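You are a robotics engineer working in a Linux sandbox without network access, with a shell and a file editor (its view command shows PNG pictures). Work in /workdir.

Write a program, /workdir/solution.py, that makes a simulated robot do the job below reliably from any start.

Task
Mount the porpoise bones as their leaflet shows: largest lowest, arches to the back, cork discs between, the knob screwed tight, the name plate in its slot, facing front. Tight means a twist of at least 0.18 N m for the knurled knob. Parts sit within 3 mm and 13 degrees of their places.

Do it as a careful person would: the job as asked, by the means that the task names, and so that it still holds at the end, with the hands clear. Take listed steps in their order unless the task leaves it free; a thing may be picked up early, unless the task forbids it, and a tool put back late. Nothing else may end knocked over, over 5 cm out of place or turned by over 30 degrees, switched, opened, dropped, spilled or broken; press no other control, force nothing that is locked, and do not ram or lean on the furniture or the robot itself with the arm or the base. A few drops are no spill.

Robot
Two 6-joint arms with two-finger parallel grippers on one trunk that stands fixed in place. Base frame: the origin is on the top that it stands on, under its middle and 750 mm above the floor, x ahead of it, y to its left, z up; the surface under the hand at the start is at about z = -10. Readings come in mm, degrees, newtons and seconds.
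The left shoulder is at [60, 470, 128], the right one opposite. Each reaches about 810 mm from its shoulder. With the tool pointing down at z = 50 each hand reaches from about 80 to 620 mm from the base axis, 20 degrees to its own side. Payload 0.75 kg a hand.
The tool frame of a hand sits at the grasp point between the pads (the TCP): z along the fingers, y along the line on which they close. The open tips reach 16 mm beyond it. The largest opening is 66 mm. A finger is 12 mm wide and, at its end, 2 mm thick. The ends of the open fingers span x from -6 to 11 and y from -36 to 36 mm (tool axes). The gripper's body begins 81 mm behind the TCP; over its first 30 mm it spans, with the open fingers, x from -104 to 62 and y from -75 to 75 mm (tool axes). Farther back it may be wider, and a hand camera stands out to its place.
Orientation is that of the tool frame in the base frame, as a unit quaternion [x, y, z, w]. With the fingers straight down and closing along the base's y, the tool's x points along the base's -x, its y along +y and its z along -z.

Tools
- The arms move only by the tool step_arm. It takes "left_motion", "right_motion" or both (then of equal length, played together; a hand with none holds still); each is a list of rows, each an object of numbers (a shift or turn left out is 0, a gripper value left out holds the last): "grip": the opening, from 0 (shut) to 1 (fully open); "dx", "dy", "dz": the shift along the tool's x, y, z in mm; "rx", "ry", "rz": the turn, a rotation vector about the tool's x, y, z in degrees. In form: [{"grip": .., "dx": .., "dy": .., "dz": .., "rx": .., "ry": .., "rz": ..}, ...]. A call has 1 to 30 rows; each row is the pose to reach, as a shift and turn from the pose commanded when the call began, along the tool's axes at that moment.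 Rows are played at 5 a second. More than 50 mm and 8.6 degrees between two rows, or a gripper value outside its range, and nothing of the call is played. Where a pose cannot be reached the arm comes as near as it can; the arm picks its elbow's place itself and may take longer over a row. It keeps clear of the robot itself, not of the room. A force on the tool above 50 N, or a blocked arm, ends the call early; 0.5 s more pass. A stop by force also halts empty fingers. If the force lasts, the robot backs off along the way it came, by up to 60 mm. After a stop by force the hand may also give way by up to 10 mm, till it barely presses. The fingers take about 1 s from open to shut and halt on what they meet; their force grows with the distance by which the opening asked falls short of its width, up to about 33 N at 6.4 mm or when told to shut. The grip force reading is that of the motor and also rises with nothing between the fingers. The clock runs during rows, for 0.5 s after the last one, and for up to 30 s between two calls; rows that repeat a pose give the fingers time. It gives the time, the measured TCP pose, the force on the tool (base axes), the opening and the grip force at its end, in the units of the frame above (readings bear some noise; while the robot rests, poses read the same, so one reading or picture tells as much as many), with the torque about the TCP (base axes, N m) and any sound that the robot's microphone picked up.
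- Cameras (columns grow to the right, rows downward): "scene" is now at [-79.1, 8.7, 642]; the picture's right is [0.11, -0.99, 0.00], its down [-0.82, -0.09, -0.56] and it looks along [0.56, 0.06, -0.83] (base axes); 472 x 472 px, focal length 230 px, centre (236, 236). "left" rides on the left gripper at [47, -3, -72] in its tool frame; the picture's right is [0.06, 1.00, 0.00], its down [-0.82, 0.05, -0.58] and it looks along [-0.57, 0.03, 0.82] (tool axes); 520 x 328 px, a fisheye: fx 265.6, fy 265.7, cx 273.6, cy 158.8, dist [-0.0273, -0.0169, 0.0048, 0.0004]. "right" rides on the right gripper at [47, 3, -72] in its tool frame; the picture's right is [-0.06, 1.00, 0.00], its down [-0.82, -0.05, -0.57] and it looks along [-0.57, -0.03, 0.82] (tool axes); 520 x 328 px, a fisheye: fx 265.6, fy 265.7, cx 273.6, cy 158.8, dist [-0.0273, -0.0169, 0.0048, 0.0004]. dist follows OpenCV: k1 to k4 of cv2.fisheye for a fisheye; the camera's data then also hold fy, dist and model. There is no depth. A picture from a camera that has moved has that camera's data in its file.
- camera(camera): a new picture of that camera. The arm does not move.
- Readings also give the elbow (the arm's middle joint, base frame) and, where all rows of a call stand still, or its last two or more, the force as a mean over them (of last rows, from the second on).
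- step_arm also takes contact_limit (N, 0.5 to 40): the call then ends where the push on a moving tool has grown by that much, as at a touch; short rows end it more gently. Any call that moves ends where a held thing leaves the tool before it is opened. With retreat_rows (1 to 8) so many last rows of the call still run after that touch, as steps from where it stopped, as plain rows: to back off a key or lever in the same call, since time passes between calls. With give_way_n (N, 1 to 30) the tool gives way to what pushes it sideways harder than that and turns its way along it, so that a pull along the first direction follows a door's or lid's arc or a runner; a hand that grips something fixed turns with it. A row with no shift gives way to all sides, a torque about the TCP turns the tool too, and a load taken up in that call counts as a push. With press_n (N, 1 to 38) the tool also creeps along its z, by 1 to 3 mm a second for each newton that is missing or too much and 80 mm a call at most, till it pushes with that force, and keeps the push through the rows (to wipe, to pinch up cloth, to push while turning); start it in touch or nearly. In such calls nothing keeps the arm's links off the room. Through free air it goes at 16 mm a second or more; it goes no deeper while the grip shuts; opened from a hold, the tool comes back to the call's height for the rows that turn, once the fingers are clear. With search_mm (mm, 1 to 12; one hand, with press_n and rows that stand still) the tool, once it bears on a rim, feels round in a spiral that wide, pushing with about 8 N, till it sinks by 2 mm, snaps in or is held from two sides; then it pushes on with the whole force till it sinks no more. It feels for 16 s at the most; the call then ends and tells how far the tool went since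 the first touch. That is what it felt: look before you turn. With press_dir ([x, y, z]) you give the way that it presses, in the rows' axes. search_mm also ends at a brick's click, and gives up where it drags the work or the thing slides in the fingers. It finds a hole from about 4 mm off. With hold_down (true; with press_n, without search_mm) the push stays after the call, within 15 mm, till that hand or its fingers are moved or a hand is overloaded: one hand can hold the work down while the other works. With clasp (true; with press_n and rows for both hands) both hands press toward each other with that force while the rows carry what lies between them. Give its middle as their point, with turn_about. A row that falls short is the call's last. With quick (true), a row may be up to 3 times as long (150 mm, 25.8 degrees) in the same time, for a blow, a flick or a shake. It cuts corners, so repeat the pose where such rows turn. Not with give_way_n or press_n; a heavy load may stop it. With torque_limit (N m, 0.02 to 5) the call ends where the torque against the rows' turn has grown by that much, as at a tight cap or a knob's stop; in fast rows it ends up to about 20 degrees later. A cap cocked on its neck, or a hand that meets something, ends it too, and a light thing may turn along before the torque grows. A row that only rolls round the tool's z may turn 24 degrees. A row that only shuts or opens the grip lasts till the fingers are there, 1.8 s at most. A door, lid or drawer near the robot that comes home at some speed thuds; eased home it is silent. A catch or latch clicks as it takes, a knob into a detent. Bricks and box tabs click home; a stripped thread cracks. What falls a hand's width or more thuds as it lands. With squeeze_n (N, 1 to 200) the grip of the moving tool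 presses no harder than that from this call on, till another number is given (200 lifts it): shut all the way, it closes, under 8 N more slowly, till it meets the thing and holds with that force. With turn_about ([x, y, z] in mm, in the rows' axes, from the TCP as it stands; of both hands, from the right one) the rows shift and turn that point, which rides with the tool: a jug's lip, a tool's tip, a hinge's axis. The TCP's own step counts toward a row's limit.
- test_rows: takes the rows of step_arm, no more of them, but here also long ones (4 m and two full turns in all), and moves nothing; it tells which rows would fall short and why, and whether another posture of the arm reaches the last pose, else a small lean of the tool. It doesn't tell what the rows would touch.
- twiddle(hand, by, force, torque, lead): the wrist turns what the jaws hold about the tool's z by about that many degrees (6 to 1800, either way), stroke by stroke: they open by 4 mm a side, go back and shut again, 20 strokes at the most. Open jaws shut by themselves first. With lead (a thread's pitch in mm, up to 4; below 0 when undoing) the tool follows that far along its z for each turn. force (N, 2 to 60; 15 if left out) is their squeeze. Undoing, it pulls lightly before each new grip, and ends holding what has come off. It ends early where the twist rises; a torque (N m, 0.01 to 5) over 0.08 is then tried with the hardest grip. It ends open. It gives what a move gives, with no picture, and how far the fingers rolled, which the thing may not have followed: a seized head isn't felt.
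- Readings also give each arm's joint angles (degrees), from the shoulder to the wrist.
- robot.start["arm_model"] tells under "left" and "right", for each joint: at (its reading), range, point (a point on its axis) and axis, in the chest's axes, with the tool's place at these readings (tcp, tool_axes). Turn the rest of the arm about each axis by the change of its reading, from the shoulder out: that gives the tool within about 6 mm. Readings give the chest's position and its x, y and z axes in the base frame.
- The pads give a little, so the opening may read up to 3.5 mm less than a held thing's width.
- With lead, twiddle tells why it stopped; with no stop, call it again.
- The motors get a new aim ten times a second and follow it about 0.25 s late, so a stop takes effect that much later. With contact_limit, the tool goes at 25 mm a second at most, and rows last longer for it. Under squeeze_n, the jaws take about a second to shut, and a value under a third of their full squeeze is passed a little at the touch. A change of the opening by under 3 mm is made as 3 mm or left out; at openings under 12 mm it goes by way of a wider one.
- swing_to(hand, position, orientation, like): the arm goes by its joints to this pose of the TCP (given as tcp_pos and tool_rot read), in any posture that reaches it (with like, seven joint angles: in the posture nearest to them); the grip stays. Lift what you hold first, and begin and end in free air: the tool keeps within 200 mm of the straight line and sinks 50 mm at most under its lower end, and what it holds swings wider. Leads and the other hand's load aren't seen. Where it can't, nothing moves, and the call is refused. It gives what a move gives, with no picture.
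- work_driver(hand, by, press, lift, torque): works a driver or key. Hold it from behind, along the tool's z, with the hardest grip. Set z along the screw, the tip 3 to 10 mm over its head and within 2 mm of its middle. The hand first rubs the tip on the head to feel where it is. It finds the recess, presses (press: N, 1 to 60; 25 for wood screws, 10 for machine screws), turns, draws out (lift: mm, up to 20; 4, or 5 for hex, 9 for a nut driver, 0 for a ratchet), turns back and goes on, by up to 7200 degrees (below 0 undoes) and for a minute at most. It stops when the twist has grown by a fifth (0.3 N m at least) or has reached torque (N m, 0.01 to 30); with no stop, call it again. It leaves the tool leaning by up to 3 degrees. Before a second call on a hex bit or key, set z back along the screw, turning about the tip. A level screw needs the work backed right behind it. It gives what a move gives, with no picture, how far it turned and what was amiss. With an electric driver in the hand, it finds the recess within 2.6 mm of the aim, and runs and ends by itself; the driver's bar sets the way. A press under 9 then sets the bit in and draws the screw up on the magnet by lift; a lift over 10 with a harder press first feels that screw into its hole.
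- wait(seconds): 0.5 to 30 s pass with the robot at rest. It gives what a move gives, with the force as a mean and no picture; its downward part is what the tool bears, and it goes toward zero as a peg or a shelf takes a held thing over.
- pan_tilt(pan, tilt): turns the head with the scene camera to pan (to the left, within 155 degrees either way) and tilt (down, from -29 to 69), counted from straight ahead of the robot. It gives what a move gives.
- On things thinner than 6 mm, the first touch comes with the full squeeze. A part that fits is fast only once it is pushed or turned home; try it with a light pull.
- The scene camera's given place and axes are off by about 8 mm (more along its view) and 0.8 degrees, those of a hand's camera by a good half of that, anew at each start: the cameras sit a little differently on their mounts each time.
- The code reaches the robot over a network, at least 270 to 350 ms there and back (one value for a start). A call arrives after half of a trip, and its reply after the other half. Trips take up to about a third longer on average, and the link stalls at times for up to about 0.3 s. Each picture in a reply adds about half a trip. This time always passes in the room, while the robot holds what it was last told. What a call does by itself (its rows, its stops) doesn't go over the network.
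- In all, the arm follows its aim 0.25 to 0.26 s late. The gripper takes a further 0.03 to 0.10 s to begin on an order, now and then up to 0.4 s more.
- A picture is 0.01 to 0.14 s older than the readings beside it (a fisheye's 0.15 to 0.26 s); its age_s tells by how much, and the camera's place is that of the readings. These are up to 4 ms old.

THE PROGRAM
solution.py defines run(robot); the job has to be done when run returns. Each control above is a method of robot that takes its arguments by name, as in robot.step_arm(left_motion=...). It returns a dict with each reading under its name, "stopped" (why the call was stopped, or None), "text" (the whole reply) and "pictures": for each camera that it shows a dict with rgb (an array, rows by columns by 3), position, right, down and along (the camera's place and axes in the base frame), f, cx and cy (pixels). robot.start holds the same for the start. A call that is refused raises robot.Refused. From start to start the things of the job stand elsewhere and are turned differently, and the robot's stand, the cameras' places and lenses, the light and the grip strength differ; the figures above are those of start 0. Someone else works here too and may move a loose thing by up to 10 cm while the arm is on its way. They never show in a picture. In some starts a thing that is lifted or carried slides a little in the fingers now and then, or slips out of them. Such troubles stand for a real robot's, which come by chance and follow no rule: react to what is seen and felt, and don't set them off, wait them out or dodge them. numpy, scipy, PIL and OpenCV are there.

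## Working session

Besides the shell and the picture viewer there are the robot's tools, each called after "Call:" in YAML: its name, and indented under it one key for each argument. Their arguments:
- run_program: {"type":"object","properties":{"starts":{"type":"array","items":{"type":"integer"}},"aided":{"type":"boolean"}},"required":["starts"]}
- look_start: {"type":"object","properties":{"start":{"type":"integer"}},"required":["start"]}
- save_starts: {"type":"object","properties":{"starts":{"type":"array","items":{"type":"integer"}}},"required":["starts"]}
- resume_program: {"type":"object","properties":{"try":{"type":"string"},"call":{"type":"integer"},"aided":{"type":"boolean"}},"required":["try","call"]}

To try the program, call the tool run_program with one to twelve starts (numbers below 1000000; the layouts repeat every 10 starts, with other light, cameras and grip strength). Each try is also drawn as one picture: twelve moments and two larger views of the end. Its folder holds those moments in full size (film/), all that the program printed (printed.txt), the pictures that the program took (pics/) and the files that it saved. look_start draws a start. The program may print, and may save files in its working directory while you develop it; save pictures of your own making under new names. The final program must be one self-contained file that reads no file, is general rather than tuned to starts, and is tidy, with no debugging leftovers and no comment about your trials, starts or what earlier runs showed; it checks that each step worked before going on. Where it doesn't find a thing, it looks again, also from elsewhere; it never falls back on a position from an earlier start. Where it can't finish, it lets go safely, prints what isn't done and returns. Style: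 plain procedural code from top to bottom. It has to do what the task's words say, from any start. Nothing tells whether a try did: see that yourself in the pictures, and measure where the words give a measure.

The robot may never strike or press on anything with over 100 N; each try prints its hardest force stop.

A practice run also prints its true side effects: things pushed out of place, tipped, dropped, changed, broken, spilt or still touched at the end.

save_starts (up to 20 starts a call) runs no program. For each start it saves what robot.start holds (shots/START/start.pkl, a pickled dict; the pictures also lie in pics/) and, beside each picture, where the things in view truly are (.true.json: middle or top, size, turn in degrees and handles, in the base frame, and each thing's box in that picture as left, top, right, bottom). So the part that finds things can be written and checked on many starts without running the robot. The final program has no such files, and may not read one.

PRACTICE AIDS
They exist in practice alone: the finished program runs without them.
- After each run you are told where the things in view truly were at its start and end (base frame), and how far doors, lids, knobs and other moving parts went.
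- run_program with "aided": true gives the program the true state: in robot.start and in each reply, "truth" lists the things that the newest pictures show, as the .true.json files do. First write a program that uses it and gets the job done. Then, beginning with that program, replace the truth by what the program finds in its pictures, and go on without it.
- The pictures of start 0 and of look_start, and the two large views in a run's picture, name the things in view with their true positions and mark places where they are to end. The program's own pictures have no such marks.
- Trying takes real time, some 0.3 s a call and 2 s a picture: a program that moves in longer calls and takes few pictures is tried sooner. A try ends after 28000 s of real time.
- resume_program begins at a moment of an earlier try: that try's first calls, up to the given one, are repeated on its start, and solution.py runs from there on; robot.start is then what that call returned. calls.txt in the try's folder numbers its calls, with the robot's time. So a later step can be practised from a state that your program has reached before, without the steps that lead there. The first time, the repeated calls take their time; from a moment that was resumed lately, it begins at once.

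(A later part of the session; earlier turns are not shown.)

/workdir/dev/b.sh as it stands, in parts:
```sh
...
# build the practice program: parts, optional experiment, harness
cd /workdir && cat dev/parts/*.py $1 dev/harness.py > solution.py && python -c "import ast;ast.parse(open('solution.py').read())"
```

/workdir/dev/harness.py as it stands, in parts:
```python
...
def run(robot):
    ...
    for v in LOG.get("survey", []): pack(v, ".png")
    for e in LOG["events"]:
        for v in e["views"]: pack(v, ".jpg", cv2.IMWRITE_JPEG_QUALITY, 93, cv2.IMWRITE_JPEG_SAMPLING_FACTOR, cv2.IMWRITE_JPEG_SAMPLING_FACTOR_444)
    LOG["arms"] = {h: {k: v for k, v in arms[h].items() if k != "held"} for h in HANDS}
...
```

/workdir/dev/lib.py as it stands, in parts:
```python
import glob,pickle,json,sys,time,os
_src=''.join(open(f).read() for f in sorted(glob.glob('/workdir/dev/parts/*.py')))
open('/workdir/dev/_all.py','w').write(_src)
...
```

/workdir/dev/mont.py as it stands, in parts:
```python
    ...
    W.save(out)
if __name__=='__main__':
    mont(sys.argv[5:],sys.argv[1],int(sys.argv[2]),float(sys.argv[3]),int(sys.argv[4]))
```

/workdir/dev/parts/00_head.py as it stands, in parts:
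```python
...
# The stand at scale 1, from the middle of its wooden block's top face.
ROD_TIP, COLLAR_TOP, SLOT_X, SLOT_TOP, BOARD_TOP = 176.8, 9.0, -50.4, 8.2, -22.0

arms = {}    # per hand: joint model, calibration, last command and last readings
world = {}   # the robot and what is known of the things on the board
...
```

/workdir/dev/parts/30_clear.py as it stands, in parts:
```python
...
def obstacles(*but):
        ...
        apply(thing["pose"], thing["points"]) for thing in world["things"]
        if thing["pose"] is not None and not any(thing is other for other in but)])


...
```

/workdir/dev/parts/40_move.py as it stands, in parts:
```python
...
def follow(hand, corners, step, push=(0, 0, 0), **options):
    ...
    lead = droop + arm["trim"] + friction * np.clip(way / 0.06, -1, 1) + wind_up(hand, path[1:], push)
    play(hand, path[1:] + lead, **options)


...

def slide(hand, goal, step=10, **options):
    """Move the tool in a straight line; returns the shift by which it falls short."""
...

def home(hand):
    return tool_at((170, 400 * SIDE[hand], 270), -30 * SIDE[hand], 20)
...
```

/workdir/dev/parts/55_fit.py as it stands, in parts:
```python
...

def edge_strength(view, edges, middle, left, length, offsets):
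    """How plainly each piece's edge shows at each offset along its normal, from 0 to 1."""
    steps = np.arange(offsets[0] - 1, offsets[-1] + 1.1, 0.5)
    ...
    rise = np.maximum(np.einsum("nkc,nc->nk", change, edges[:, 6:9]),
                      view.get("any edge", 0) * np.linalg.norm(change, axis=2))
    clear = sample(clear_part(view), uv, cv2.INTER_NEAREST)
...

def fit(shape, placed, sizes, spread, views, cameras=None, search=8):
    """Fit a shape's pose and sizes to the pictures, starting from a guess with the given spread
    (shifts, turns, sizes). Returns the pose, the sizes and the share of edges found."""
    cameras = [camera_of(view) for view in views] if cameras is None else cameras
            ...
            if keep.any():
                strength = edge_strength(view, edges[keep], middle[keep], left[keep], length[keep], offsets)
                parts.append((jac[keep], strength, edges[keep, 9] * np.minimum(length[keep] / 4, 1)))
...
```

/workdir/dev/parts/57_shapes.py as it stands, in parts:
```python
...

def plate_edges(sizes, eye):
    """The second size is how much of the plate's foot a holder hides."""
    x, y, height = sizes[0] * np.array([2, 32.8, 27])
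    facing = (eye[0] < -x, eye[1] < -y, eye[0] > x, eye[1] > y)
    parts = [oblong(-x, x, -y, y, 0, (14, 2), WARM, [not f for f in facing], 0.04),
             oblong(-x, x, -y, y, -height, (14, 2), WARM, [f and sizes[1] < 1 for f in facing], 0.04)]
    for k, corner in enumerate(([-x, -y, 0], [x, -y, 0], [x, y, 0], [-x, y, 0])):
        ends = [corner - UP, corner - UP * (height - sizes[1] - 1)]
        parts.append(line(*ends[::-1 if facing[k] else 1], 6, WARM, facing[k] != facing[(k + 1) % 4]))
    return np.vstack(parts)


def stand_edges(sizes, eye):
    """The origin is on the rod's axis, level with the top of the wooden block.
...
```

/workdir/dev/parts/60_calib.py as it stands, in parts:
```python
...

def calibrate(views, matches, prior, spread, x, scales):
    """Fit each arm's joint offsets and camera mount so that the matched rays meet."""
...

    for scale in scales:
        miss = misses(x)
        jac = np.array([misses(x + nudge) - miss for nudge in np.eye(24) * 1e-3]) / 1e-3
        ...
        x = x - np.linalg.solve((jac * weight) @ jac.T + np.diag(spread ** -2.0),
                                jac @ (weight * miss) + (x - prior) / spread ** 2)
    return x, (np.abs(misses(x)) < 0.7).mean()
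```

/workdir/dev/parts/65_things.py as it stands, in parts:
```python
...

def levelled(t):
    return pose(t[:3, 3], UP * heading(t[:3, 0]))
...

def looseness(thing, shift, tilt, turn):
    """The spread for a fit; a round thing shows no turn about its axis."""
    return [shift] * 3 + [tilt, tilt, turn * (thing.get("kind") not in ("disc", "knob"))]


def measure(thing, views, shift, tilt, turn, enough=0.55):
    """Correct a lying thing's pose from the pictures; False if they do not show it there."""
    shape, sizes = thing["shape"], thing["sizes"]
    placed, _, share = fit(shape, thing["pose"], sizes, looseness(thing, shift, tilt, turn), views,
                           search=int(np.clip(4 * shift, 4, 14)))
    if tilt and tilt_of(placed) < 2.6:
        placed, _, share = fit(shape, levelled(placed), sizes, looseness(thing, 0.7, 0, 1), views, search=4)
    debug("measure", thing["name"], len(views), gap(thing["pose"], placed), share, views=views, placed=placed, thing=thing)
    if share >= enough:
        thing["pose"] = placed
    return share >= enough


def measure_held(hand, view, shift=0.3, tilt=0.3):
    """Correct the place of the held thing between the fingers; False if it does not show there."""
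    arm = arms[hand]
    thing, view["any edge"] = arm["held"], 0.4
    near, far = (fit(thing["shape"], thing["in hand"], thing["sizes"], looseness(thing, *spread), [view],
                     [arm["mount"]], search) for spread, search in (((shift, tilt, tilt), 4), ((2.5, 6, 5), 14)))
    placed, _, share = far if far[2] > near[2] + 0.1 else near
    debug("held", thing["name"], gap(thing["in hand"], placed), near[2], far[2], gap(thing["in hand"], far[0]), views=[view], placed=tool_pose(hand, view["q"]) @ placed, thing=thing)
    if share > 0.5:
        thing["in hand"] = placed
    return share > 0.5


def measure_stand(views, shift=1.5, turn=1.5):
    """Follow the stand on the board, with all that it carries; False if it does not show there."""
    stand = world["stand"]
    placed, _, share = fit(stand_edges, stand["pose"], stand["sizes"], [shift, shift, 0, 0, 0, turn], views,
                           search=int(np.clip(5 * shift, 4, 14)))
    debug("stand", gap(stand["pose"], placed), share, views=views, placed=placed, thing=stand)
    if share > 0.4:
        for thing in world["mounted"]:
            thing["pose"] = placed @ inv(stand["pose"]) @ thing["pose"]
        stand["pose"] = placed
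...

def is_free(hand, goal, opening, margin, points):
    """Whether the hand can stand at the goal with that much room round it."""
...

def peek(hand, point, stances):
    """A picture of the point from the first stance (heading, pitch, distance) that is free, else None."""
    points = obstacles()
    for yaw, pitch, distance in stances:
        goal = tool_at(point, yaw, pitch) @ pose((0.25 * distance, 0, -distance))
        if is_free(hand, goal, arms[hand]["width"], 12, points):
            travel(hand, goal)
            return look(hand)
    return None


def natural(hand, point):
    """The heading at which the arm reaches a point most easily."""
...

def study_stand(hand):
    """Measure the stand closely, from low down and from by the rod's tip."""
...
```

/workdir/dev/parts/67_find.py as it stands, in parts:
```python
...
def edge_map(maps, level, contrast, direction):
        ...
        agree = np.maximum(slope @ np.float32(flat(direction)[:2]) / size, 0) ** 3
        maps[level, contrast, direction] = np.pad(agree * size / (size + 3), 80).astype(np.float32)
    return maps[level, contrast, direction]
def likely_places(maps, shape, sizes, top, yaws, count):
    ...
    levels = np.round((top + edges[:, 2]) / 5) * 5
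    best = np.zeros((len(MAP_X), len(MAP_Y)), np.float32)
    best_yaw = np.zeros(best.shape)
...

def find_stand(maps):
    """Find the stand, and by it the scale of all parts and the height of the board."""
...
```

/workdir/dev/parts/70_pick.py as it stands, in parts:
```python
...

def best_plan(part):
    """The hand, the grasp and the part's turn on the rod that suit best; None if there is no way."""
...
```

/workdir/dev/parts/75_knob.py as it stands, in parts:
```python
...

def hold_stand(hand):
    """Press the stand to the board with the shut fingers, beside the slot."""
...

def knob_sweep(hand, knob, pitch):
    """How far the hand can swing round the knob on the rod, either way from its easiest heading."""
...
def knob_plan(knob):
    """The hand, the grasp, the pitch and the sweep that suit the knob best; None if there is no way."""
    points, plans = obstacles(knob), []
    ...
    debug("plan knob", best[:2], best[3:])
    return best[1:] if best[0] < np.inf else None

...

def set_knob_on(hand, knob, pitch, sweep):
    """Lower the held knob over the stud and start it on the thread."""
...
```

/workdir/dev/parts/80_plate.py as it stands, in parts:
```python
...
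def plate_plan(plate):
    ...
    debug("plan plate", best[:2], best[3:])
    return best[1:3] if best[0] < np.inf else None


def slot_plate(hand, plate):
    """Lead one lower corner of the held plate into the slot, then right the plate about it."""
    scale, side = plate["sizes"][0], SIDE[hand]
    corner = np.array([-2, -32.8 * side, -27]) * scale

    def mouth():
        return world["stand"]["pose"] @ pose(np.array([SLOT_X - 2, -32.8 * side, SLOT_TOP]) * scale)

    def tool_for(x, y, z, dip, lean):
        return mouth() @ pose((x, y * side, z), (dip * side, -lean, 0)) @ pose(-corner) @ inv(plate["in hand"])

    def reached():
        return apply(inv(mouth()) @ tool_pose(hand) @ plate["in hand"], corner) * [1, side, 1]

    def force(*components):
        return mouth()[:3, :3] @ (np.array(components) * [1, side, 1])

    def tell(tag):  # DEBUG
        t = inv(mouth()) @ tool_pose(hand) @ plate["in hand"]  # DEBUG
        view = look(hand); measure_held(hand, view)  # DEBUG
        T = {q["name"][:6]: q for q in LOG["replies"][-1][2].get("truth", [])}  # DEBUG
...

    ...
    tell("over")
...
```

View /workdir/v/m1.png

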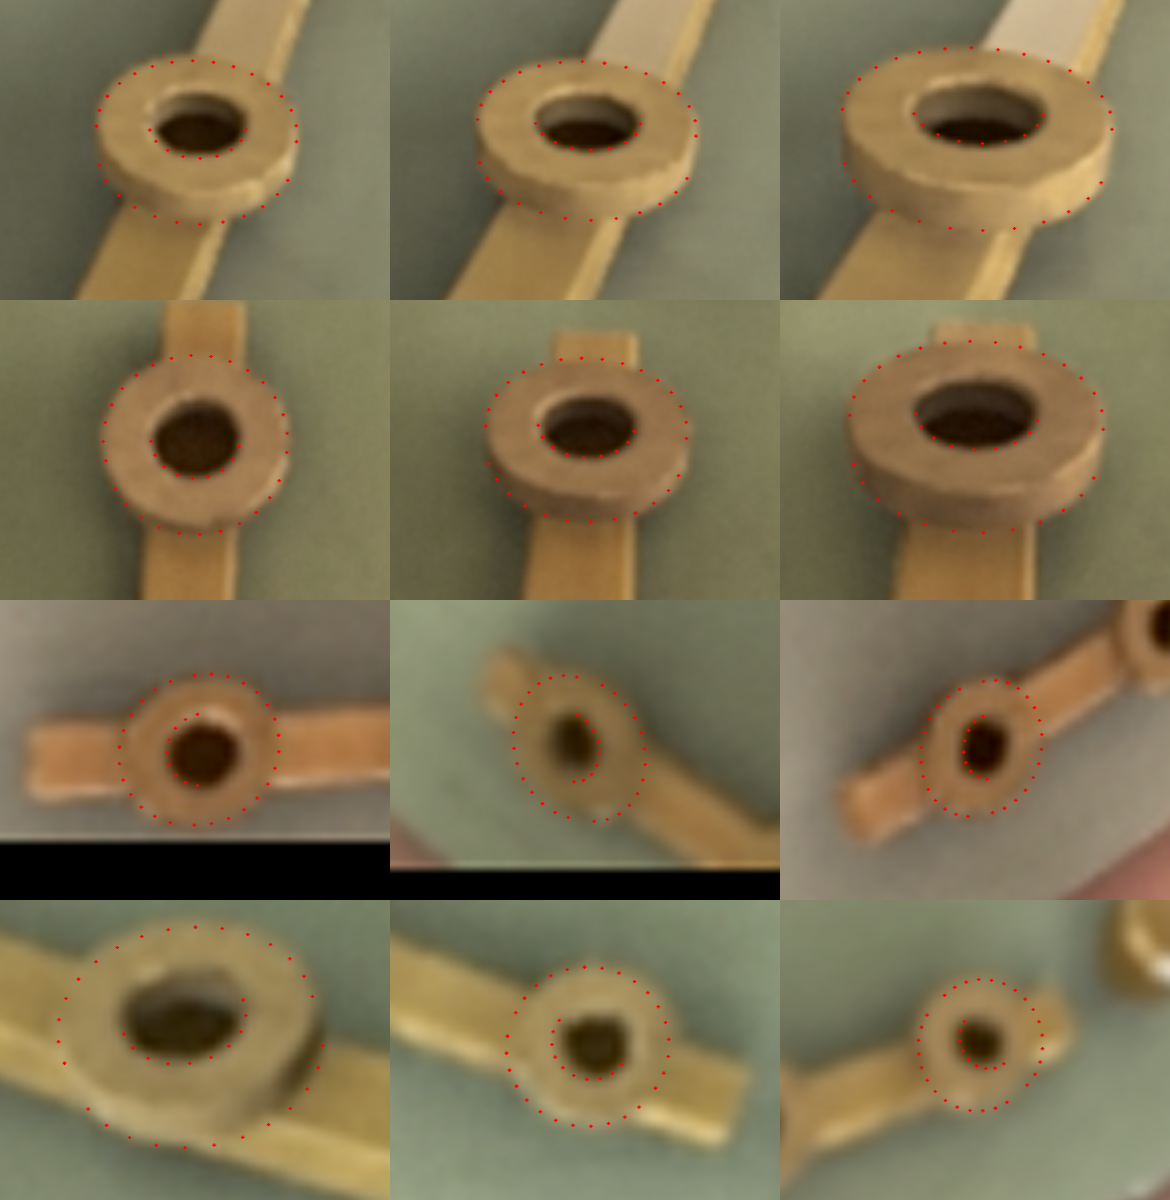

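```bash
cd /workdir && python - <<'E'
def edit(p,*pairs):
    p='dev/parts/'+p; s=open(p).read()
    for a,b in pairs:
        assert a in s,(p,a); s=s.replace(a,b)
    open(p,'w').write(s)
def between(p,a,b,new):
    p='dev/parts/'+p; s=open(p).read(); i=s.index(a); j=s.index(b,i) if b else len(s)
    open(p,'w').write(s[:i]+new+s[j:])
open('dev/ed.py','w').write('''def edit(p,*pairs):
    p='/workdir/dev/parts/'+p; s=open(p).read()
    for a,b in pairs:
        assert a in s,(p,a); s=s.replace(a,b)
    open(p,'w').write(s)
def between(p,a,b,new):
    p='/workdir/dev/parts/'+p; s=open(p).read(); i=s.index(a); j=s.index(b,i) if b else len(s)
    open(p,'w').write(s[:i]+new+s[j:])
''')
edit('55_fit.py',('length, offsets):\n    """How','length, offsets, any_edge):\n    """How'),('view.get("any edge", 0) *','any_edge *'),
 ('cameras=None, search=8):','cameras=None, search=8, any_edge=0.0):'),
 ('''    (shifts, turns, sizes). Returns the pose, the sizes and the share of edges found."""''','''    (shifts, turns, sizes); any_edge is the worth of edges whose colours are not as expected.
    Returns the pose, the sizes and the share of edges found."""'''),
 ('length[keep], offsets)','length[keep], offsets, any_edge)'))
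between('57_shapes.py','def plate_edges','def stand_edges','''def plate_edges(sizes, eye):
    """The second size is how much of the plate's foot a holder hides."""
    x, y, height = sizes[0] * np.array([2, 32.8, 27])
    facing = (eye[0] < -x, eye[1] < -y, eye[0] > x, eye[1] > y)
    parts = [oblong(-x, x, -y, y, 0, (14, 3), WARM, [1 - 0.3 * f for f in facing], 0.1),
             oblong(-x, x, -y, y, -height, (14, 3), WARM, [f and sizes[1] < 1 for f in facing], 0.1)]
    for k, corner in enumerate(([-x, -y, 0], [x, -y, 0], [x, y, 0], [-x, y, 0])):
        ends = [corner - UP, corner - UP * (height - sizes[1] - 1)]
        parts.append(line(*ends[::-1 if facing[k] else 1], 6, WARM, facing[k] != facing[(k + 1) % 4]))
    return np.vstack(parts)


''')
between('65_things.py','def looseness','def is_free','''def looseness(thing, shift, tilt, turn):
    """The spread for a fit; a round thing shows no turn about its axis."""
    return [shift] * 3 + [tilt, tilt, turn * (thing["kind"] not in ("disc", "knob"))]


def measure(part, views, shift, tilt, turn, any_edge=0.0):
    """Correct a resting part's pose from the pictures; False if they do not show it there."""
    shape, sizes, any_edge = part["shape"], part["sizes"], 0.4 if part["kind"] == "plate" else any_edge
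    placed, _, share = fit(shape, part["pose"], sizes, looseness(part, shift, tilt, turn), views,
                           search=int(np.clip(4 * shift, 4, 14)), any_edge=any_edge)
    if tilt and tilt_of(placed) < (7 if part["kind"] == "knob" else 2.6):
        placed, _, share = fit(shape, levelled(placed), sizes, looseness(part, 0.7, 0, 1), views,
                               search=4, any_edge=any_edge)
    debug("measure", part["name"], len(views), gap(part["pose"], placed), share, views=views, placed=placed, thing=part)
    if share > 0.52:
        part["pose"] = placed
    return share > 0.52


def measure_held(hand, view, shift=0.3):
    """Correct the place of the held part between the fingers."""
    arm = arms[hand]
    part = arm["held"]
    play_of = [0.1, 1, 1, 1.5, 0.05, 0.05] if part["kind"] == "plate" else 1
    near, far = (fit(part["shape"], part["in hand"], part["sizes"], np.multiply(looseness(part, *spread), play_of),
                     [view], [arm["mount"]], search, 0.4)
                 for spread, search in (((shift, shift, shift), 4), ((2.5, 6, 5), 14)))
    placed, _, share = far if far[2] > near[2] + 0.1 else near
    debug("held", part["name"], gap(part["in hand"], placed), near[2], far[2], views=[view], placed=tool_pose(hand, view["q"]) @ placed, thing=part)
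    if share < 0.45 or abs(arm["width"] - part["width"] + 1) > min(4, part["width"] / 2.5):
        raise Trouble(f"the {part['name']} is not between the fingers as it should be")
    part["in hand"] = placed


def move_stand(placed):
    """Note that the stand, with all that it carries, is now at this pose."""
    stand = world["stand"]
    for part in world["mounted"]:
        part["pose"] = placed @ inv(stand["pose"]) @ part["pose"]
    stand["pose"] = placed


def measure_stand(views, shift=1.5, turn=1.5):
    """Follow the stand on the board; False if the pictures do not show it there."""
    stand = world["stand"]
    placed, _, share = fit(stand_edges, stand["pose"], stand["sizes"], [shift, shift, 0, 0, 0, turn], views,
                           search=int(np.clip(5 * shift, 4, 14)))
    debug("stand", gap(stand["pose"], placed), share, views=views, placed=placed, thing=stand)
    if share > 0.35:
        move_stand(placed)
    return share > 0.35


''')
between('65_things.py','def peek','def natural','''def peek(hand, point, stances):
    """A list with a picture of the point from the first free stance (heading, pitch, distance), if any."""
    points = obstacles()
    for yaw, pitch, distance in stances:
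        goal = tool_at(point, yaw, pitch) @ pose((0.25 * distance, 0, -distance))
        if is_free(hand, goal, arms[hand]["width"], 12, points):
            travel(hand, goal)
            return [look(hand)]
    return []


''')
between('65_things.py','def study_stand',None,'''def yaw_of(tool):
    """The heading along which a tool points, or would point if it were pitched up."""
    return heading(tool[:3, 1]) - 90


def look_at_stand(hand, stances):
    """Pictures of the rod from stances given as height, heading toward the middle, pitch and distance."""
    yaw, views = heading(world["stand"]["pose"][:3, 0]), []
    for height, turn, pitch, distance in stances:
        views += peek(hand, on_rod(height)[:3, 3], [(yaw - SIDE[hand] * (turn + more), pitch, distance + far)
                                                    for far in (0, 30, 60) for more in (0, 15, -15, 30, -30)])
    return views


def study_stand(views):
    """Measure the stand closely with both hands, from low down and from by the rod's tip."""
    stand, high = world["stand"], tip_height() - 20
    for hand in HANDS:
        make_way(hand)
        views = views + look_at_stand(hand, [(10, 20, 25, 110), (10, 80, 30, 110), (high, 80, 30, 60), (high, 25, 30, 60)])
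    placed, _, share = fit(stand_edges, stand["pose"], stand["sizes"], [1, 1, 1, 0.2, 0.2, 0.5, 0.01], views, search=4)
    debug("study stand", gap(stand["pose"], placed), share)
    if share < 0.35:
        raise Trouble("the stand is not where it was")
    move_stand(placed)
''')
s=open('dev/parts/40_move.py').read()
open('dev/parts/40_move.py','w').write(s.rstrip('\n')+'''


def other_hand(hand):
    return HANDS[hand == HANDS[0]]


def make_way(hand):
    """Send the other hand home, out of this one's way."""
    other = other_hand(hand)
    if np.linalg.norm(gap(tool_pose(other), home(other))[:3]) > 30:
        travel(other, home(other))

''')
edit('67_find.py',('np.pad(agree * size / (size + 3), 80).astype(np.float32)','np.pad(100 * agree * size / (size + 3), 80).astype(np.uint8)'),
 ('best = np.zeros((len(MAP_X), len(MAP_Y)), np.float32)','best = np.zeros((len(MAP_X), len(MAP_Y)), np.uint16)'))
between('67_find.py','def find_stand',None,'''def find_stand(maps, scales, tops, hidden):
    """The stand's pose and scale, or None if the maps do not show it."""
    guesses = [(score, placed, scale) for scale in scales for top in tops
               for score, placed in likely_places(maps, stand_edges, [scale, 0], top, range(-40, 41, 4), 2)]
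    fits = [fit(stand_edges, placed, np.array([scale, hidden]), [2.5, 2.5, 4, 0, 0, 2, 0.03 * (len(scales) > 1)],
                views_on(maps["views"], placed[:3, 3], 20))
            for _, placed, scale in sorted(guesses, key=lambda guess: -guess[0])[:3]]
    placed, sizes, share = max(fits, key=lambda found: found[2])
    debug("find stand", placed[:3, 3], sizes[0], share)
    return (placed, sizes[0]) if share > 0.45 else None


def find_part(part, maps):
    """Find an upright part on the bird's-eye maps, in a place that nothing else takes; False if none shows."""
    kind, shape, sizes = part["kind"], part["shape"], part["sizes"]
    taken = [other["pose"][:3, 3] for other in world["things"]
             if "shape" in other and other is not part and other["pose"] is not None]
    yaws = {"bone": range(0, 360, 8), "plate": range(-90, 90, 5)}.get(kind, [0])
    rests = (0, RAIL_TOP * sizes[0]) if kind == "disc" else (-1.5,)
    guesses = [(score, guess) for rest in rests
               for score, guess in likely_places(maps, shape, sizes, world["floor"] + rest + part["height"], yaws, 20)
               if np.linalg.norm((taken - guess[:3, 3])[:, :2], axis=1).min() > 18
               and np.abs((inv(on_rod(0)) @ guess)[:2, 3]).max() > 70 * sizes[0]]
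    best, part["pose"] = 0.55, None
    for score, guess in sorted(guesses, key=lambda guess: -guess[0])[:6]:
        views, spread = views_on(maps["views"], guess[:3, 3]), looseness(part, 2.5, 6 * (kind == "bone"), 5)
        placed, _, share = fit(shape, guess, sizes, spread, views)
        if kind == "bone":
            placed, (_, rank), share = fit(shape, placed, sizes, spread + [0, 0.6], views)
            share *= abs(rank - sizes[1]) < 0.45
        if share > best:
            best, part["pose"] = share, placed
        if best > 0.7:
            break
    debug("find", part["name"], best, *([] if part["pose"] is None else [part["pose"][:3, 3], heading(part["pose"][:3, 0]), tilt_of(part["pose"])]))
    return part["pose"] is not None


# Where the left hand takes its pictures of the whole board: x, y, z, heading toward the middle, pitch.
OUTLOOKS = [(150, 330, 270, 0, -10), (280, 330, 260, 10, -10), (400, 350, 285, 80, 0), (300, 200, 275, 20, 0),
            (230, 90, 275, 0, 0), (140, 140, 275, 20, -5), (180, 160, 280, 100, 10), (220, 120, 290, 70, 35),
            (280, 80, 300, 45, 35), (210, 40, 290, 10, 15), (200, 280, 280, 45, 20), (200, 250, 230, 60, 50),
            (160, 230, 220, -20, 25), (160, 260, 130, 10, 30), (190, 280, 130, 45, 35), (280, 300, 130, 80, 30),
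            (250, 280, 130, 120, 0), (250, 280, 130, 50, 0), (250, 280, 130, -20, 0), (160, 260, 200, 0, -15)]


def sweep_board(turn):
    """Pictures of the whole board by both hands, with their headings changed by turn."""
    views = []
    for hand in HANDS:
        make_way(hand)
        set_opening(hand, FULL_OPENING)
        for x, y, z, yaw, pitch in OUTLOOKS:
            goal = tool_at((x, SIDE[hand] * y, z), -SIDE[hand] * (yaw + turn), pitch)
            if is_free(hand, goal, FULL_OPENING, 15, obstacles()):
                travel(hand, goal)
                views.append(look(hand))
    return views


def search(part, place):
    """Look for a lost part: first round the place where it was last seen, then all over the board."""
    hand, views = HANDS[int(place[1] < on_rod(0)[1, 3])], []
    make_way(hand)
    set_opening(hand, FULL_OPENING)
    place = np.append(place[:2], world["floor"])
    yaw = natural(hand, place)
    for ahead, aside, turn in ((0, 0, 0), (-50, 50, -40), (50, 50, -25), (70, 0, 0), (50, -50, 25), (-50, -50, 40), (-80, 0, 0)):
        views += peek(hand, place + ahead * flat(yaw) + aside * flat(yaw + 90),
                      [(yaw + turn, pitch, far) for far in (130, 170, 220, 260) for pitch in (-10, 0, 10, 20)])
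    for turn in (None, 0, 20):
        if turn is not None:
            views = sweep_board(turn)
        LOG.setdefault("searches", []).append((part["name"], views))  # DEBUG
        if views and find_part(part, {"views": views}):
            return
    raise Trouble(f"the {part['name']} was not found")


def search_stand():
    """Look for the stand all over the board."""
    stand = world["stand"]
    for turn in (0, 20):
        views = sweep_board(turn)
        found = find_stand({"views": views}, stand["sizes"][:1], [stand["pose"][2, 3]], stand["sizes"][1])
        if found:
            move_stand(found[0])
            return study_stand(views)
    raise Trouble("the stand was not found")


def note_rests(discs, plate):
    """Note the rail under the discs and the plate's holder, to keep clear of them."""
    scale = plate["sizes"][0]
    row = np.array([disc["pose"][:3, 3] for disc in discs if disc["pose"] is not None and on_rail(disc)])
    if len(row) > 1:
        along = np.linalg.svd(row - row.mean(0))[2][0]
        reach = (row - row.mean(0)) @ along
        new_thing("rail", pose(row.mean(0), UP * heading(along)),
                  grid(np.arange(reach.min() - 28, reach.max() + 30, 4), scale * np.array([-5.5, 5.5]), [-4.8 * scale]))
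    if plate["pose"] is not None:
        new_thing("holder", plate["pose"], scale * grid([-8, 8], np.arange(-41, 42, 4), [-19]))


def survey():
    """Calibrate the arms and find all things. Returns the parts in the order of their mounting."""
    for hand in HANDS:
        follow(hand, [arms[hand]["q"] + [0, -6, 0, 0, 0, 0], posture(hand, home(hand))], 32)
        rest_here(hand)
    views, found = [], None
    for turn in (0, 20, -20):
        fresh = sweep_board(turn)
        views += fresh
        LOG["survey"] = views  # DEBUG
        matches, maps = matched_rays(views), {"views": fresh}
        calibrate(views, matches)
        found = find_stand(maps, (0.92, 0.98, 1.04, 1.10, 1.16), (10, 20, 30), 0)
        if found:
            break
    else:
        raise Trouble("the stand was not found")
    placed, scale = found
    world["stand"], world["floor"] = new_stand(placed, scale), placed[2, 3] + BOARD_TOP * scale
    new_thing("leaflet", pose(), leaflet_points(surface_points(views, matches)))
    bones = [new_bone(None, scale, rank) for rank in range(6)]
    discs = [new_disc(None, scale, number) for number in range(1, 6)]
    knob, plate = new_knob(None, scale), new_plate(None, scale)
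    for part in bones + [knob] + discs + [plate]:
        find_part(part, maps)
    note_rests(discs, plate)
    study_stand(fresh)
    return bones[:1] + [part for pair in zip(discs, bones[1:]) for part in pair] + [knob, plate]
''')
edit('60_calib.py',('def calibrate(views, matches, prior, spread, x, scales):','def calibrate(views, matches):'),
 ('    for scale in scales:\n','    x, spread = np.zeros(24), np.tile(np.repeat([1.5, 2.5, 5, 0.7], 3), 2)\n    for scale in (25, 15, 10, 7, 5, 3, 2, 1.4, 1, 0.7, 0.5, 0.5, 0.5):\n'),
 ('(x - prior) / spread','x / spread'),('    return x, (np.abs(misses(x)) < 0.7).mean()\n','    debug("calib", x, (np.abs(misses(x)) < 0.7).mean())\n    misses(x)\n'))
edit('00_head.py',('8.2, -22.0\n','8.2, -22.0\nRAIL_TOP = 9.0   # the rail that the discs lie on, over the board\n'))
edit('65_things.py',('def levelled(t):','''def on_rail(disc):
    return abs(disc["pose"][2, 3] - disc["height"] - world["floor"] - RAIL_TOP * disc["sizes"][0]) < 4


def levelled(t):'''))
between('70_pick.py','def best_plan',None,'''def grasp_yaws(part):
    """Headings, in the part's axes, from which the fingers can close on its round body."""
    return (45, 135, -45, -135) if part["kind"] == "bone" else range(0, 360, 15)


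def threading_plan(part):
    """The cost, the hand, the grasp and the part's turn on the rod that suit best."""
    points, plans = obstacles(part), [(np.inf, None, None, 0)]
    for hand in HANDS:
        easy = wrap(natural(hand, on_rod(0)[:3, 3]) - heading(on_rod(0)[:3, 0]))
        for pitch in (30, 35, 40, 22, 15):
            for yaw in grasp_yaws(part):
                grasp, turn = grasp_of(part, yaw, pitch), 0 if part["kind"] == "bone" else easy - yaw
                cost = taking_cost(hand, part, grasp, points) + abs(pitch - 30) / 10
                if cost < min(plan[0] for plan in plans):
                    plans.append((cost + threading_cost(hand, part, grasp, turn), hand, grasp, turn))
    return min(plans, key=lambda plan: plan[0])


def take(hand, part, grasp, squeeze=10):
    """Look at the part closely, grip it and lift it."""
    arm, place = arms[hand], part["pose"][:3, 3]
    debug("take", part["name"], hand, yaw_of(grasp), tilt_of(-grasp))
    make_way(hand)
    set_opening(hand, min(FULL_OPENING, max(48, part["width"] + 24)))
    yaw, far = yaw_of(part["pose"] @ grasp), 60
    if part["kind"] == "plate":
        yaw, far = yaw + 55 * SIDE[hand], 80
    views = peek(hand, place, [(yaw + turn, pitch, far) for pitch in (0, 10, 20) for turn in (0, 25, -25)])
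    travel(hand, backed(part["pose"] @ grasp, 45))
    views.append(look(hand))
    if not measure(part, views, 3, 4, 5):
        raise Trouble(f"the {part['name']} is not where it was")
    set_opening(hand, part["width"] + 16)
    settle(hand, backed(part["pose"] @ grasp, 16), 1.5)
    views.append(look(hand))
    if not measure(part, views, 1, 1, 1) or not measure(dict(part), views[-1:], 0.5, 0, 0, 0.4):
        raise Trouble(f"the {part['name']} is not where it was")
    slide(hand, part["pose"] @ grasp)
    settle(hand, part["pose"] @ grasp, 0.8)
    in_hand = inv(tool_pose(hand)) @ part["pose"]
    debug("before closing", gap(inv(grasp), in_hand))
    if abs(set_opening(hand, 0, squeeze) - part["width"] + 1) > min(4, part["width"] / 2.5):
        raise Trouble(f"the fingers missed the {part['name']}")
    in_hand[1, 3] = 0
    part["pose"], part["in hand"], arm["held"] = None, in_hand, part
    if part["kind"] == "plate":
        part["sizes"][1] = 0
    else:
        measure_held(hand, look(hand), 0.7)
    slide(hand, raised(tool_pose(hand), 35))
    measure_held(hand, look(hand))


def let_go(hand):
    """Open the fingers and draw back."""
    arm = arms[hand]
    part, arm["held"] = arm["held"], None
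    part["pose"] = tool_pose(hand) @ part["in hand"]
    set_opening(hand, arm["width"] + 13)
    draw_back(hand, 30)


def draw_back(hand, distance):
    """Draw the hand back along its fingers; where it cannot go that way, toward its shoulder."""
    tool = tool_pose(hand)
    inward = -flat(natural(hand, tool[:3, 3]))
    for goal in [pose(inward * back) @ backed(tool, far) for far in (distance, distance / 2) for back in (0, 15, 40, -15)]:
        if posture(hand, goal) is not None:
            slide(hand, goal)
            return


def free_places(hand, part, grasp):
    """Poses on the board beside the stand where the hand can set the part down, the best first."""
    points, places = obstacles(part), []
    tree = cKDTree(points[:, :2])
    for radius in (135, 160, 185, 210):
        for angle in np.multiply.outer([1, -1], [60, 75, 90, 105, 120]).ravel():
            placed = levelled(on_rod(0)) @ pose(flat(angle) * radius)
            placed[2, 3] = world["floor"] + part["height"]
            if part["kind"] != "bone":
                placed = pose(placed[:3, 3], UP * (natural(hand, placed[:3, 3]) - yaw_of(grasp)))
            free = tree.query(apply(placed, part["points"])[:, :2])[0].min()
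            cost = taking_cost(hand, dict(part, pose=placed), grasp, points) if free > 8 else np.inf
            if cost < np.inf:
                places.append((cost + 30 / free + (angle * SIDE[hand] < 0), placed))
    return [placed for _, placed in sorted(places, key=lambda place: place[0])]


def set_down(hand, placed):
    part = arms[hand]["held"]
    travel(hand, raised(placed, 25) @ inv(part["in hand"]))
    settle(hand, raised(placed, 5) @ inv(part["in hand"]), 1.5)
    slide(hand, placed @ inv(part["in hand"]), 4)
    let_go(hand)


def restage(part, present_cost):
    """Move a part that lies awkwardly to where it is easier to take for the rod; False if there is no such way."""
    points = obstacles(part)
    grasps = [(taking_cost(hand, part, grasp_of(part, yaw, pitch), points) + abs(pitch) / 10, hand, yaw, pitch)
              for hand in HANDS for pitch in (0, 15, -15, 30) for yaw in grasp_yaws(part)]
    for cost, hand, yaw, pitch in sorted(grasps)[:5]:
        grasp = grasp_of(part, yaw, pitch)
        for placed in free_places(hand, part, grasp)[:4] if cost < np.inf else ():
            if threading_plan(dict(part, pose=placed, self=part))[0] < min(present_cost - 5, 40):
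                take(hand, part, grasp)
                set_down(hand, placed)
                return True
    return False


# ---------------------------------------------------------------- threading a part on the rod

def thread(hand, part, turn):
    """Lower the held part over the rod, as far as the hand can go."""
    def tool_for(top, nudge=(0, 0, 0)):
        return on_rod(top, turn + nudge[2]) @ pose((nudge[0], nudge[1], 0)) @ inv(part["in hand"])

    over = tip_height() + part["height"]
    caught = over - (25 if part["kind"] == "bone" else 11) * part["sizes"][0]
    travel(hand, tool_for(over + 20))
    for nudge in ((0, 0, 0), (0, 0, 0), (1, 0, 2), (-1, 0, -2), (0, 1, -1), (0, -1, 1)):
        view = look(hand)
        measure_held(hand, view)
        if not measure_stand([view], 0.5, 0) and not measure_stand([view], 2, 2):
            raise Trouble("the stand is not where it was")
        settle(hand, tool_for(over + 3, nudge))
        low = release_height(hand, part, inv(part["in hand"]), turn)
        for top in [over - depth for depth in (6, 13, 20, 28, 40, 60, 85, 115) if over - depth > low + 4] + [low]:
            short = slide(hand, tool_for(top, nudge), 6 if top > over - 30 else 10)
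            debug("  down", round(over - top), short)
            if short[2] < (-4.5 if top > over - 15 else -7):
                break
        if top - short[2] < max(caught, low + 3):
            return
        debug("stalled", views=[look(hand)], placed=tool_pose(hand) @ part["in hand"], thing=part)
        slide(hand, raised(tool_pose(hand), over + 14 - top + short[2]), 6)
    raise Trouble(f"the {part['name']} does not go over the rod")


def height_on_rod(hand, part, turn):
    """Look how high the part sits on the rod; None if it is not on it."""
    seat, yaw = world["stand"]["sizes"][1] + part["height"], yaw_of(tool_pose(hand))
    views = [look(hand)]
    views += peek(hand, on_rod(0.4 * seat)[:3, 3], [(yaw + more, pitch, far) for far in (110, 140, 170)
                                                    for pitch in (30, 40) for more in (0, 15, -15)])
    measure_stand(views)
    best, found = 0.45, None
    for top in np.arange(seat, tip_height() + part["height"], 5):
        placed, _, share = fit(part["shape"], on_rod(top, turn), part["sizes"],
                               [0.3, 0.3, 2, 0, 0, 3 * (part["kind"] == "bone")], views, any_edge=0.4)
        if share > best or top == seat: debug("seat", gap(on_rod(seat, turn), placed), share, views=views, placed=placed, thing=part)  # DEBUG
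        if share > best:
            best, found = share, (inv(on_rod(0)) @ placed)[2, 3]
        if best > 0.6:
            break
    return found


def mount_on_rod(part):
    """Take a bone or a disc, thread it on the rod and see that it lies on the part below."""
    if part["kind"] == "disc":
        part["depth"] = part["height"] + (2.5 if on_rail(part) else -0.4)
    cost, hand, grasp, turn = threading_plan(part)
    debug("plan", part["name"], cost)
    if cost > 15 and restage(part, cost):
        cost, hand, grasp, turn = threading_plan(part)
    if cost > 60:
        raise Trouble(f"no hand can bring the {part['name']} to the rod")
    take(hand, part, grasp)
    thread(hand, part, turn)
    let_go(hand)
    seat = world["stand"]["sizes"][1] + part["height"]
    part["pose"] = on_rod(seat, turn)
    top = height_on_rod(hand, part, turn)
    if top is None or abs(top - seat) > 2.5:
        print("SEAT?", part["name"], top and round(top - seat, 1))  # DEBUG
    part["pose"], world["stand"]["sizes"][1] = on_rod(seat, turn), seat
    world["mounted"].append(part)
''')
edit('30_clear.py',('not any(thing is other for other in but)','all(thing["name"] != other["name"] for other in but)'))
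edit('70_pick.py',(', self=part',''))

between('75_knob.py','def hold_stand','def knob_sweep','''def hold_stand(hand, force=7):
    """Press the stand lightly to the board with the shut fingers, beside the slot."""
    stand, side = world["stand"], SIDE[hand]
    points = obstacles()
    points = points[points[:, 2] > stand["pose"][2, 3] + 2]
    tools = [stand["pose"] @ tool_at(stand["sizes"][0] * np.array([-28, side * y, 0]), -side * yaw, pitch)
             @ pose((-8.5, 0, -16)) for y in (38, 46) for pitch in (54, 48, 44) for yaw in (70, 80, 60, 90)]
    tool = next((t for t in tools if strain(hand, raised(t, -6)) < 6 and all(
        is_free(hand, backed(raised(t, 3), far), 0, 3, points) for far in (0, 25, 50))), None)
    if tool is None:
        raise Trouble(f"the {hand} hand has no room to hold the stand")
    set_opening(hand, 0)
    travel(hand, backed(raised(tool, 3), 50))
    slide(hand, raised(tool, 3))
    settle(hand, raised(tool, 3), 1.5)
    slide(hand, raised(tool, -3), 3)
    bear(hand, -force * UP)
    debug("hold", gap(tool, tool_pose(hand)), LOG["replies"][-1][2][hand + "_wrist_force"])


def free_stand(hand):
    bear(hand, 0 * UP)
    slide(hand, raised(tool_pose(hand), 4))
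    draw_back(hand, 50)


''')
between('75_knob.py','def set_knob_on',None,'''def set_knob_on(hand, knob, sweep):
    """Lower the held knob over the stud, start it on the thread and open the fingers."""
    over = tip_height() + knob["height"]
    turn = natural(hand, on_rod(0)[:3, 3]) - yaw_of(on_rod(0) @ inv(knob["in hand"]))
    travel(hand, on_rod(over + 16, turn) @ inv(knob["in hand"]))
    for nudge in ((0, 0, 0), (0, 0, 0), (1.3, 0, 0), (-1.3, 0, 0), (0, 1.3, 0), (0, -1.3, 0)):
        view = look(hand)
        measure_held(hand, view)
        if not measure_stand([view], 0.5, 0) and not measure_stand([view], 2, 2):
            raise Trouble("the stand is not where it was")
        grasp = pose(nudge) @ inv(knob["in hand"])
        settle(hand, on_rod(over + 2, turn) @ grasp, 0.5)
        for depth in (4, 8, 12):
            short = slide(hand, on_rod(over - depth, turn) @ grasp, 4)
            debug("  down", depth, short)
            if short[2] < -4:
                break
        measure_held(hand, look(hand))
        top = (inv(on_rod(0)) @ tool_pose(hand) @ knob["in hand"])[2, 3]
        if top < over - 6:
            break
        slide(hand, raised(tool_pose(hand), over + 12 - top), 6)
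    else:
        raise Trouble("the knob does not go over the stud")
    grasp = inv(on_rod(top, turn)) @ tool_pose(hand)
    glide(hand, [on_rod(top, turn - more) @ grasp for more in range(5, sweep - 9, 5)], 25, push=-2 * UP)
    debug("started", top - over, gap(on_rod(top, turn - sweep + 10) @ grasp, tool_pose(hand)))
    knob["pose"], arms[hand]["held"] = pose(on_rod(top)[:3, 3]), None
    set_opening(hand, knob["width"] + 10)


def swing(hand, knob, pitch, turn, step, **options):
    """Swing the hand round the knob's axis to that turn from its easiest heading."""
    now = wrap(yaw_of(tool_pose(hand)) - natural(hand, knob["pose"][:3, 3]))
    turns = np.linspace(now, turn, 2 + int(abs(turn - now) * 5.3 / step))[1:]
    glide(hand, [knob_tool(hand, knob, pitch, more) for more in turns], step, **options)


def grip_knob(hand, knob, pitch, turn, squeeze):
    """Swing the open fingers back round the knob, see where it is and grip it."""
    swing(hand, knob, pitch, turn, 38)
    views = [look(hand)]
    if not measure(knob, views, 0.8, 0, 0, 0.4) and not measure(knob, views, 2.5, 0, 0, 0.4):
        raise Trouble("the knob is not on the rod")
    settle(hand, knob_tool(hand, knob, pitch, turn), 1.0)
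    if abs(set_opening(hand, 0, squeeze) - knob["width"] + 1.5) > 4:
        raise Trouble("the fingers missed the knob")


def run_knob_down(hand, knob, pitch, sweep):
    """Turn the knob with a light grip, stroke by stroke, until it resists."""
    for _ in range(3600 // (2 * sweep - 10)):
        grip_knob(hand, knob, pitch, sweep - 5, 10)
        try:
            swing(hand, knob, pitch, 5 - sweep, 38, torque_limit=0.1)
        except Trouble:
            return
        finally:
            debug(" stroke", gap(knob_tool(hand, knob, pitch, 5 - sweep), tool_pose(hand)), arms[hand]["twist"], truly("knob", "stand"))
            set_opening(hand, knob["width"] + 10)


def tighten(hand, knob, pitch):
    """Turn the knob on in small steps with a firm grip; True once the twist is well above tight."""
    grip_knob(hand, knob, pitch, 20, 30)
    for turn in range(17, -20, -3):
        swing(hand, knob, pitch, turn, 10)
        twist = arms[hand]["twist"]
        debug(" tight", turn, gap(knob_tool(hand, knob, pitch, turn), tool_pose(hand)), twist, truly("knob", "stand"))
        if twist > FINAL_TWIST:
            break
    set_opening(hand, knob["width"] + 10)
    return twist > FINAL_TWIST
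''')
edit('00_head.py',('arms = {} ','FINAL_TWIST = 0.32   # N m read at the wrist: the 0.18 asked for, the joints\' friction and a margin\n\narms = {} '))
between('40_move.py','def slide','def home','''def glide(hand, tools, step, **options):
    """Move the tool through the poses."""
    corners = [posture(hand, tool) for tool in tools]
    if any(q is None for q in corners):
        raise Trouble(f"the {hand} hand cannot reach its place")
    follow(hand, corners, step, **options)


def slide(hand, goal, step=10, **options):
    """Move the tool in a straight line; returns the shift by which it falls short."""
    start = tool_pose(hand)
    move = gap(start, goal)
    shares = np.linspace(0, 1, 2 + int(max(np.linalg.norm(move[:3]) / 15, np.linalg.norm(move[3:]) / 6)))[1:, None]
    tools = pose(turn=move[3:] * shares) @ start
    tools[:, :3, 3] = start[:3, 3] + move[:3] * shares
    glide(hand, tools, step, **options)
    return goal[:3, 3] - tool_pose(hand)[:3, 3]


''')
edit('40_move.py',('    play(hand, path[1:] + lead, **options)','    play(hand, spaced(hand, [arm["aim"], *(path[1:] + lead)], 42)[1:], **options)'))
between('80_plate.py','def slot_plate',None,'''def slot_plate(hand, plate):
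    """Lead one lower corner of the held plate into the slot, then right the plate about that corner."""
    scale, side = plate["sizes"][0], SIDE[hand]
    corner = np.array([-2, -32.8 * side, -27]) * scale

    def mouth():
        return world["stand"]["pose"] @ pose(np.array([SLOT_X - 2, -32.8 * side, SLOT_TOP]) * scale)

    def tool_for(x, y, z, dip, lean):
        return mouth() @ pose((x, y * side, z), (dip * side, -lean, 0)) @ pose(-corner) @ inv(plate["in hand"])

    def reached():
        debug("  corner", apply(inv(mouth()) @ tool_pose(hand) @ plate["in hand"], corner) * [1, side, 1], truly("plate", "stand"))
        return apply(inv(mouth()) @ tool_pose(hand) @ plate["in hand"], corner) * [1, side, 1]

    def force(x, y, z):
        return mouth()[:3, :3] @ [x, y * side, z]

    travel(hand, backed(tool_for(2, 6, 9, 7, 12), 25))
    views = [look(hand)]
    for x in (2.3, 2.3, 0.8, 3.8, 1.5, 3):
        slide(hand, tool_for(x, 6, 6, 7, 12))
        view = look(hand)
        measure_held(hand, view)
        if not measure_stand(views + [view], 1, 1):
            raise Trouble("the stand is not where it was")
        views = []
        settle(hand, tool_for(x, 6, 3, 7, 12), 0.7)
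        slide(hand, tool_for(x, 6, -2, 7, 12), 2)
        reached()  # DEBUG
        bear(hand, force(-0.6, 0, -3))
        _, y, z = reached()
        slide(hand, tool_for(0, y, min(z, -2), 7, 0), 8, push=force(-0.3, 0, -3))
        slide(hand, tool_for(0, 0, min(reached()[2], -4), 7, 0), 3, push=force(0, -2, -2))
        _, y, z = reached()
        if z < -3:
            slide(hand, tool_for(0, y, -SLOT_TOP * scale, 0, 0), 6, push=force(0, -1.5, -2))
            reached()  # DEBUG
            measure_held(hand, look(hand))
            if gap(in_slot(plate), tool_pose(hand) @ plate["in hand"])[2] < 4:
                return bear(hand, 0 * UP)
        bear(hand, 0 * UP)
        slide(hand, raised(tool_pose(hand), 6 - z), 5)
    raise Trouble("the name plate does not go into the slot")


def mount_plate(plate):
    """Take the name plate, set it in its slot and see that it sits there."""
    hand, grasp = plate_plan(plate)
    take(hand, plate, grasp, 30)
    slot_plate(hand, plate)
    let_go(hand)
    plate["pose"], plate["sizes"][1] = in_slot(plate), SLOT_TOP * plate["sizes"][0]
    set_opening(hand, 40)
    yaw, views = heading(plate["pose"][:3, 0]), []
    for turn in (55, 15):
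        views += peek(hand, plate["pose"][:3, 3], [(yaw - SIDE[hand] * (turn + more), pitch, far) for far in (90, 120)
                                                   for pitch in (30, 20, 40) for more in (0, 15, -15)])
    measure_stand(views)
    if not measure(plate, views, 1.5, 2, 1):
        raise Trouble("the name plate does not show in its slot")
    error = gap(in_slot(plate), plate["pose"])
    debug("plate", error, truly("plate", "stand"))
    if np.linalg.norm(error[:3]) > 2.5 or np.linalg.norm(error[3:]) > 6:
        raise Trouble("the name plate does not sit in its slot")
    world["mounted"].append(plate)
''')
edit('80_plate.py',('    return best[1:3] if best[0] < np.inf else None','    if best[0] == np.inf:\n        raise Trouble("no hand can bring the name plate to its slot")\n    return best[1:3]'),('; None if there is no way',''))
edit('75_knob.py',('    return best[1:] if best[0] < np.inf else None','    if best[0] == np.inf:\n        raise Trouble("no hand can bring the knob to the rod")\n    return best[1:]'),('; None if there is no way',''))
s=open('dev/parts/05_debug.py').read()
open('dev/parts/05_debug.py','w').write(s.rstrip('\n')+'''
def truly(*words):  # DEBUG
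    r = ([r[2] for r in LOG.get("replies", []) if "truth" in r[2]] or [{}])[-1]  # DEBUG
    return " ".join("%s(%d,%d,%d y%d t%d)" % (w[:5], *t["centre"][:2], t["foot_top_z"][0], t["yaw"], t["tilt"]) for w in words for t in r.get("truth", []) if w in t["name"])  # DEBUG
''')
p='dev/harness.py'; s=open(p).read()
s=s.replace('    for e in LOG["events"]:\n','    for e in LOG["events"] + [dict(views=v) for _, v in LOG.get("searches", [])]:\n'); open(p,'w').write(s)
E
cat > dev/t19.py <<'E'
from lib import *
def build(run):
    V=load_survey(run); maps={'views':V}; LOG['lines'].clear(); f='dev/world_%s.pkl'%run
    if os.path.exists(f): placed,s,Lp,F=pickle.load(open(f,'rb'))
    else: (placed,s),F=find_stand(maps,(0.92,0.98,1.04,1.10,1.16),(10,20,30),0),None
    world["stand"], world["floor"] = new_stand(placed, s), placed[2, 3] + BOARD_TOP * s
    if F is None: Lp=leaflet_points(surface_points(V,matched_rays(V)))
    new_thing('leaflet',pose(),Lp)
    bones=[new_bone(None,s,k) for k in range(6)]; discs=[new_disc(None,s,k+1) for k in range(5)]; knob,plate=new_knob(None,s),new_plate(None,s)
    for p in bones+[knob]+discs+[plate]:
        if F is None: find_part(p,maps)
        else: p['pose']=F[p['name']]
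    if F is None: print([l[4:] for l in LOG['lines'] if 'plate' in l or 'knob' in l])
    pickle.dump((placed,s,Lp,{t['name']:t['pose'] for t in world['things']}),open(f,'wb'))
    note_rests(discs,plate)
    return bones[:1]+[p for pair in zip(discs,bones[1:]) for p in pair]+[knob,plate]
if __name__=='__main__':
  for run in [SETS[int(a)] for a in sys.argv[1:]]:
    order=build(run); out=[]; t0=time.time()
    take=lambda *a:None
    def set_down(h,P): p['pose']=P
    for p in order[:11]:
        c,h,g,t=threading_plan(p); w=''
        if c>15 and restage(p,c): w='R%.0f>'%c; c,h,g,t=threading_plan(p)
        out.append('%s%s%.0f'%(w,(h or '-')[0],c))
        world['stand']['sizes'][1]+=p['height']; p['pose']=on_rod(world['stand']['sizes'][1]); world['mounted'].append(p)
    knob,plate=order[11:]
    for f,p in((knob_plan,knob),(plate_plan,plate)):
        try: f(p)
        except Trouble as e: pass
        out.append(LOG['lines'][-1][9:].replace('np.float64','')); knob['pose']=on_rod(tip_height()+7)
    print(run,' '.join(out),round(time.time()-t0))
E
export OMP_NUM_THREADS=1 OPENBLAS_NUM_THREADS=1; (python dev/t19.py 0 1 2 3 4 > /tmp/a.txt 2>&1 &  python dev/t19.py 5 6 7 8 9 > /tmp/b.txt 2>&1; wait); cat /tmp/a.txt /tmp/b.txt | sed -E 's/([0-9]\.[0-9]{2})[0-9]+/\1/g'
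```

```text
['find knob 0.55', 'find name plate 0.55']
Traceback (most recent call last):
  File "/workdir/dev/t19.py", line 23, in <module>
    c,h,g,t=threading_plan(p); w=''
            ~~~~~~~~~~~~~~^^^
  File "/workdir/dev/_all.py", line 1296, in threading_plan
    cost = taking_cost(hand, part, grasp, points) + abs(pitch - 30) / 10
           ~~~~~~~~~~~^^^^^^^^^^^^^^^^^^^^^^^^^^^
  File "/workdir/dev/_all.py", line 1255, in taking_cost
    tool = part["pose"] @ grasp
           ~~~~~~~~~~~~~^~~~~~~
ValueError: matmul: Input operand 0 does not have enough dimensions (has 0, gufunc core with signature (n?,k),(k,m?)->(n?,m?) requires 1)
['find knob 0.55', 'find name plate 0.55']
Traceback (most recent call last):
  File "/workdir/dev/t19.py", line 23, in <module>
    c,h,g,t=threading_plan(p); w=''
            ~~~~~~~~~~~~~~^^^
  File "/workdir/dev/_all.py", line 1296, in threading_plan
    cost = taking_cost(hand, part, grasp, points) + abs(pitch - 30) / 10
           ~~~~~~~~~~~^^^^^^^^^^^^^^^^^^^^^^^^^^^
  File "/workdir/dev/_all.py", line 1255, in taking_cost
    tool = part["pose"] @ grasp
           ~~~~~~~~~~~~~^~~~~~~
ValueError: matmul: Input operand 0 does not have enough dimensions (has 0, gufunc core with signature (n?,k),(k,m?)->(n?,m?) requires 1)
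```

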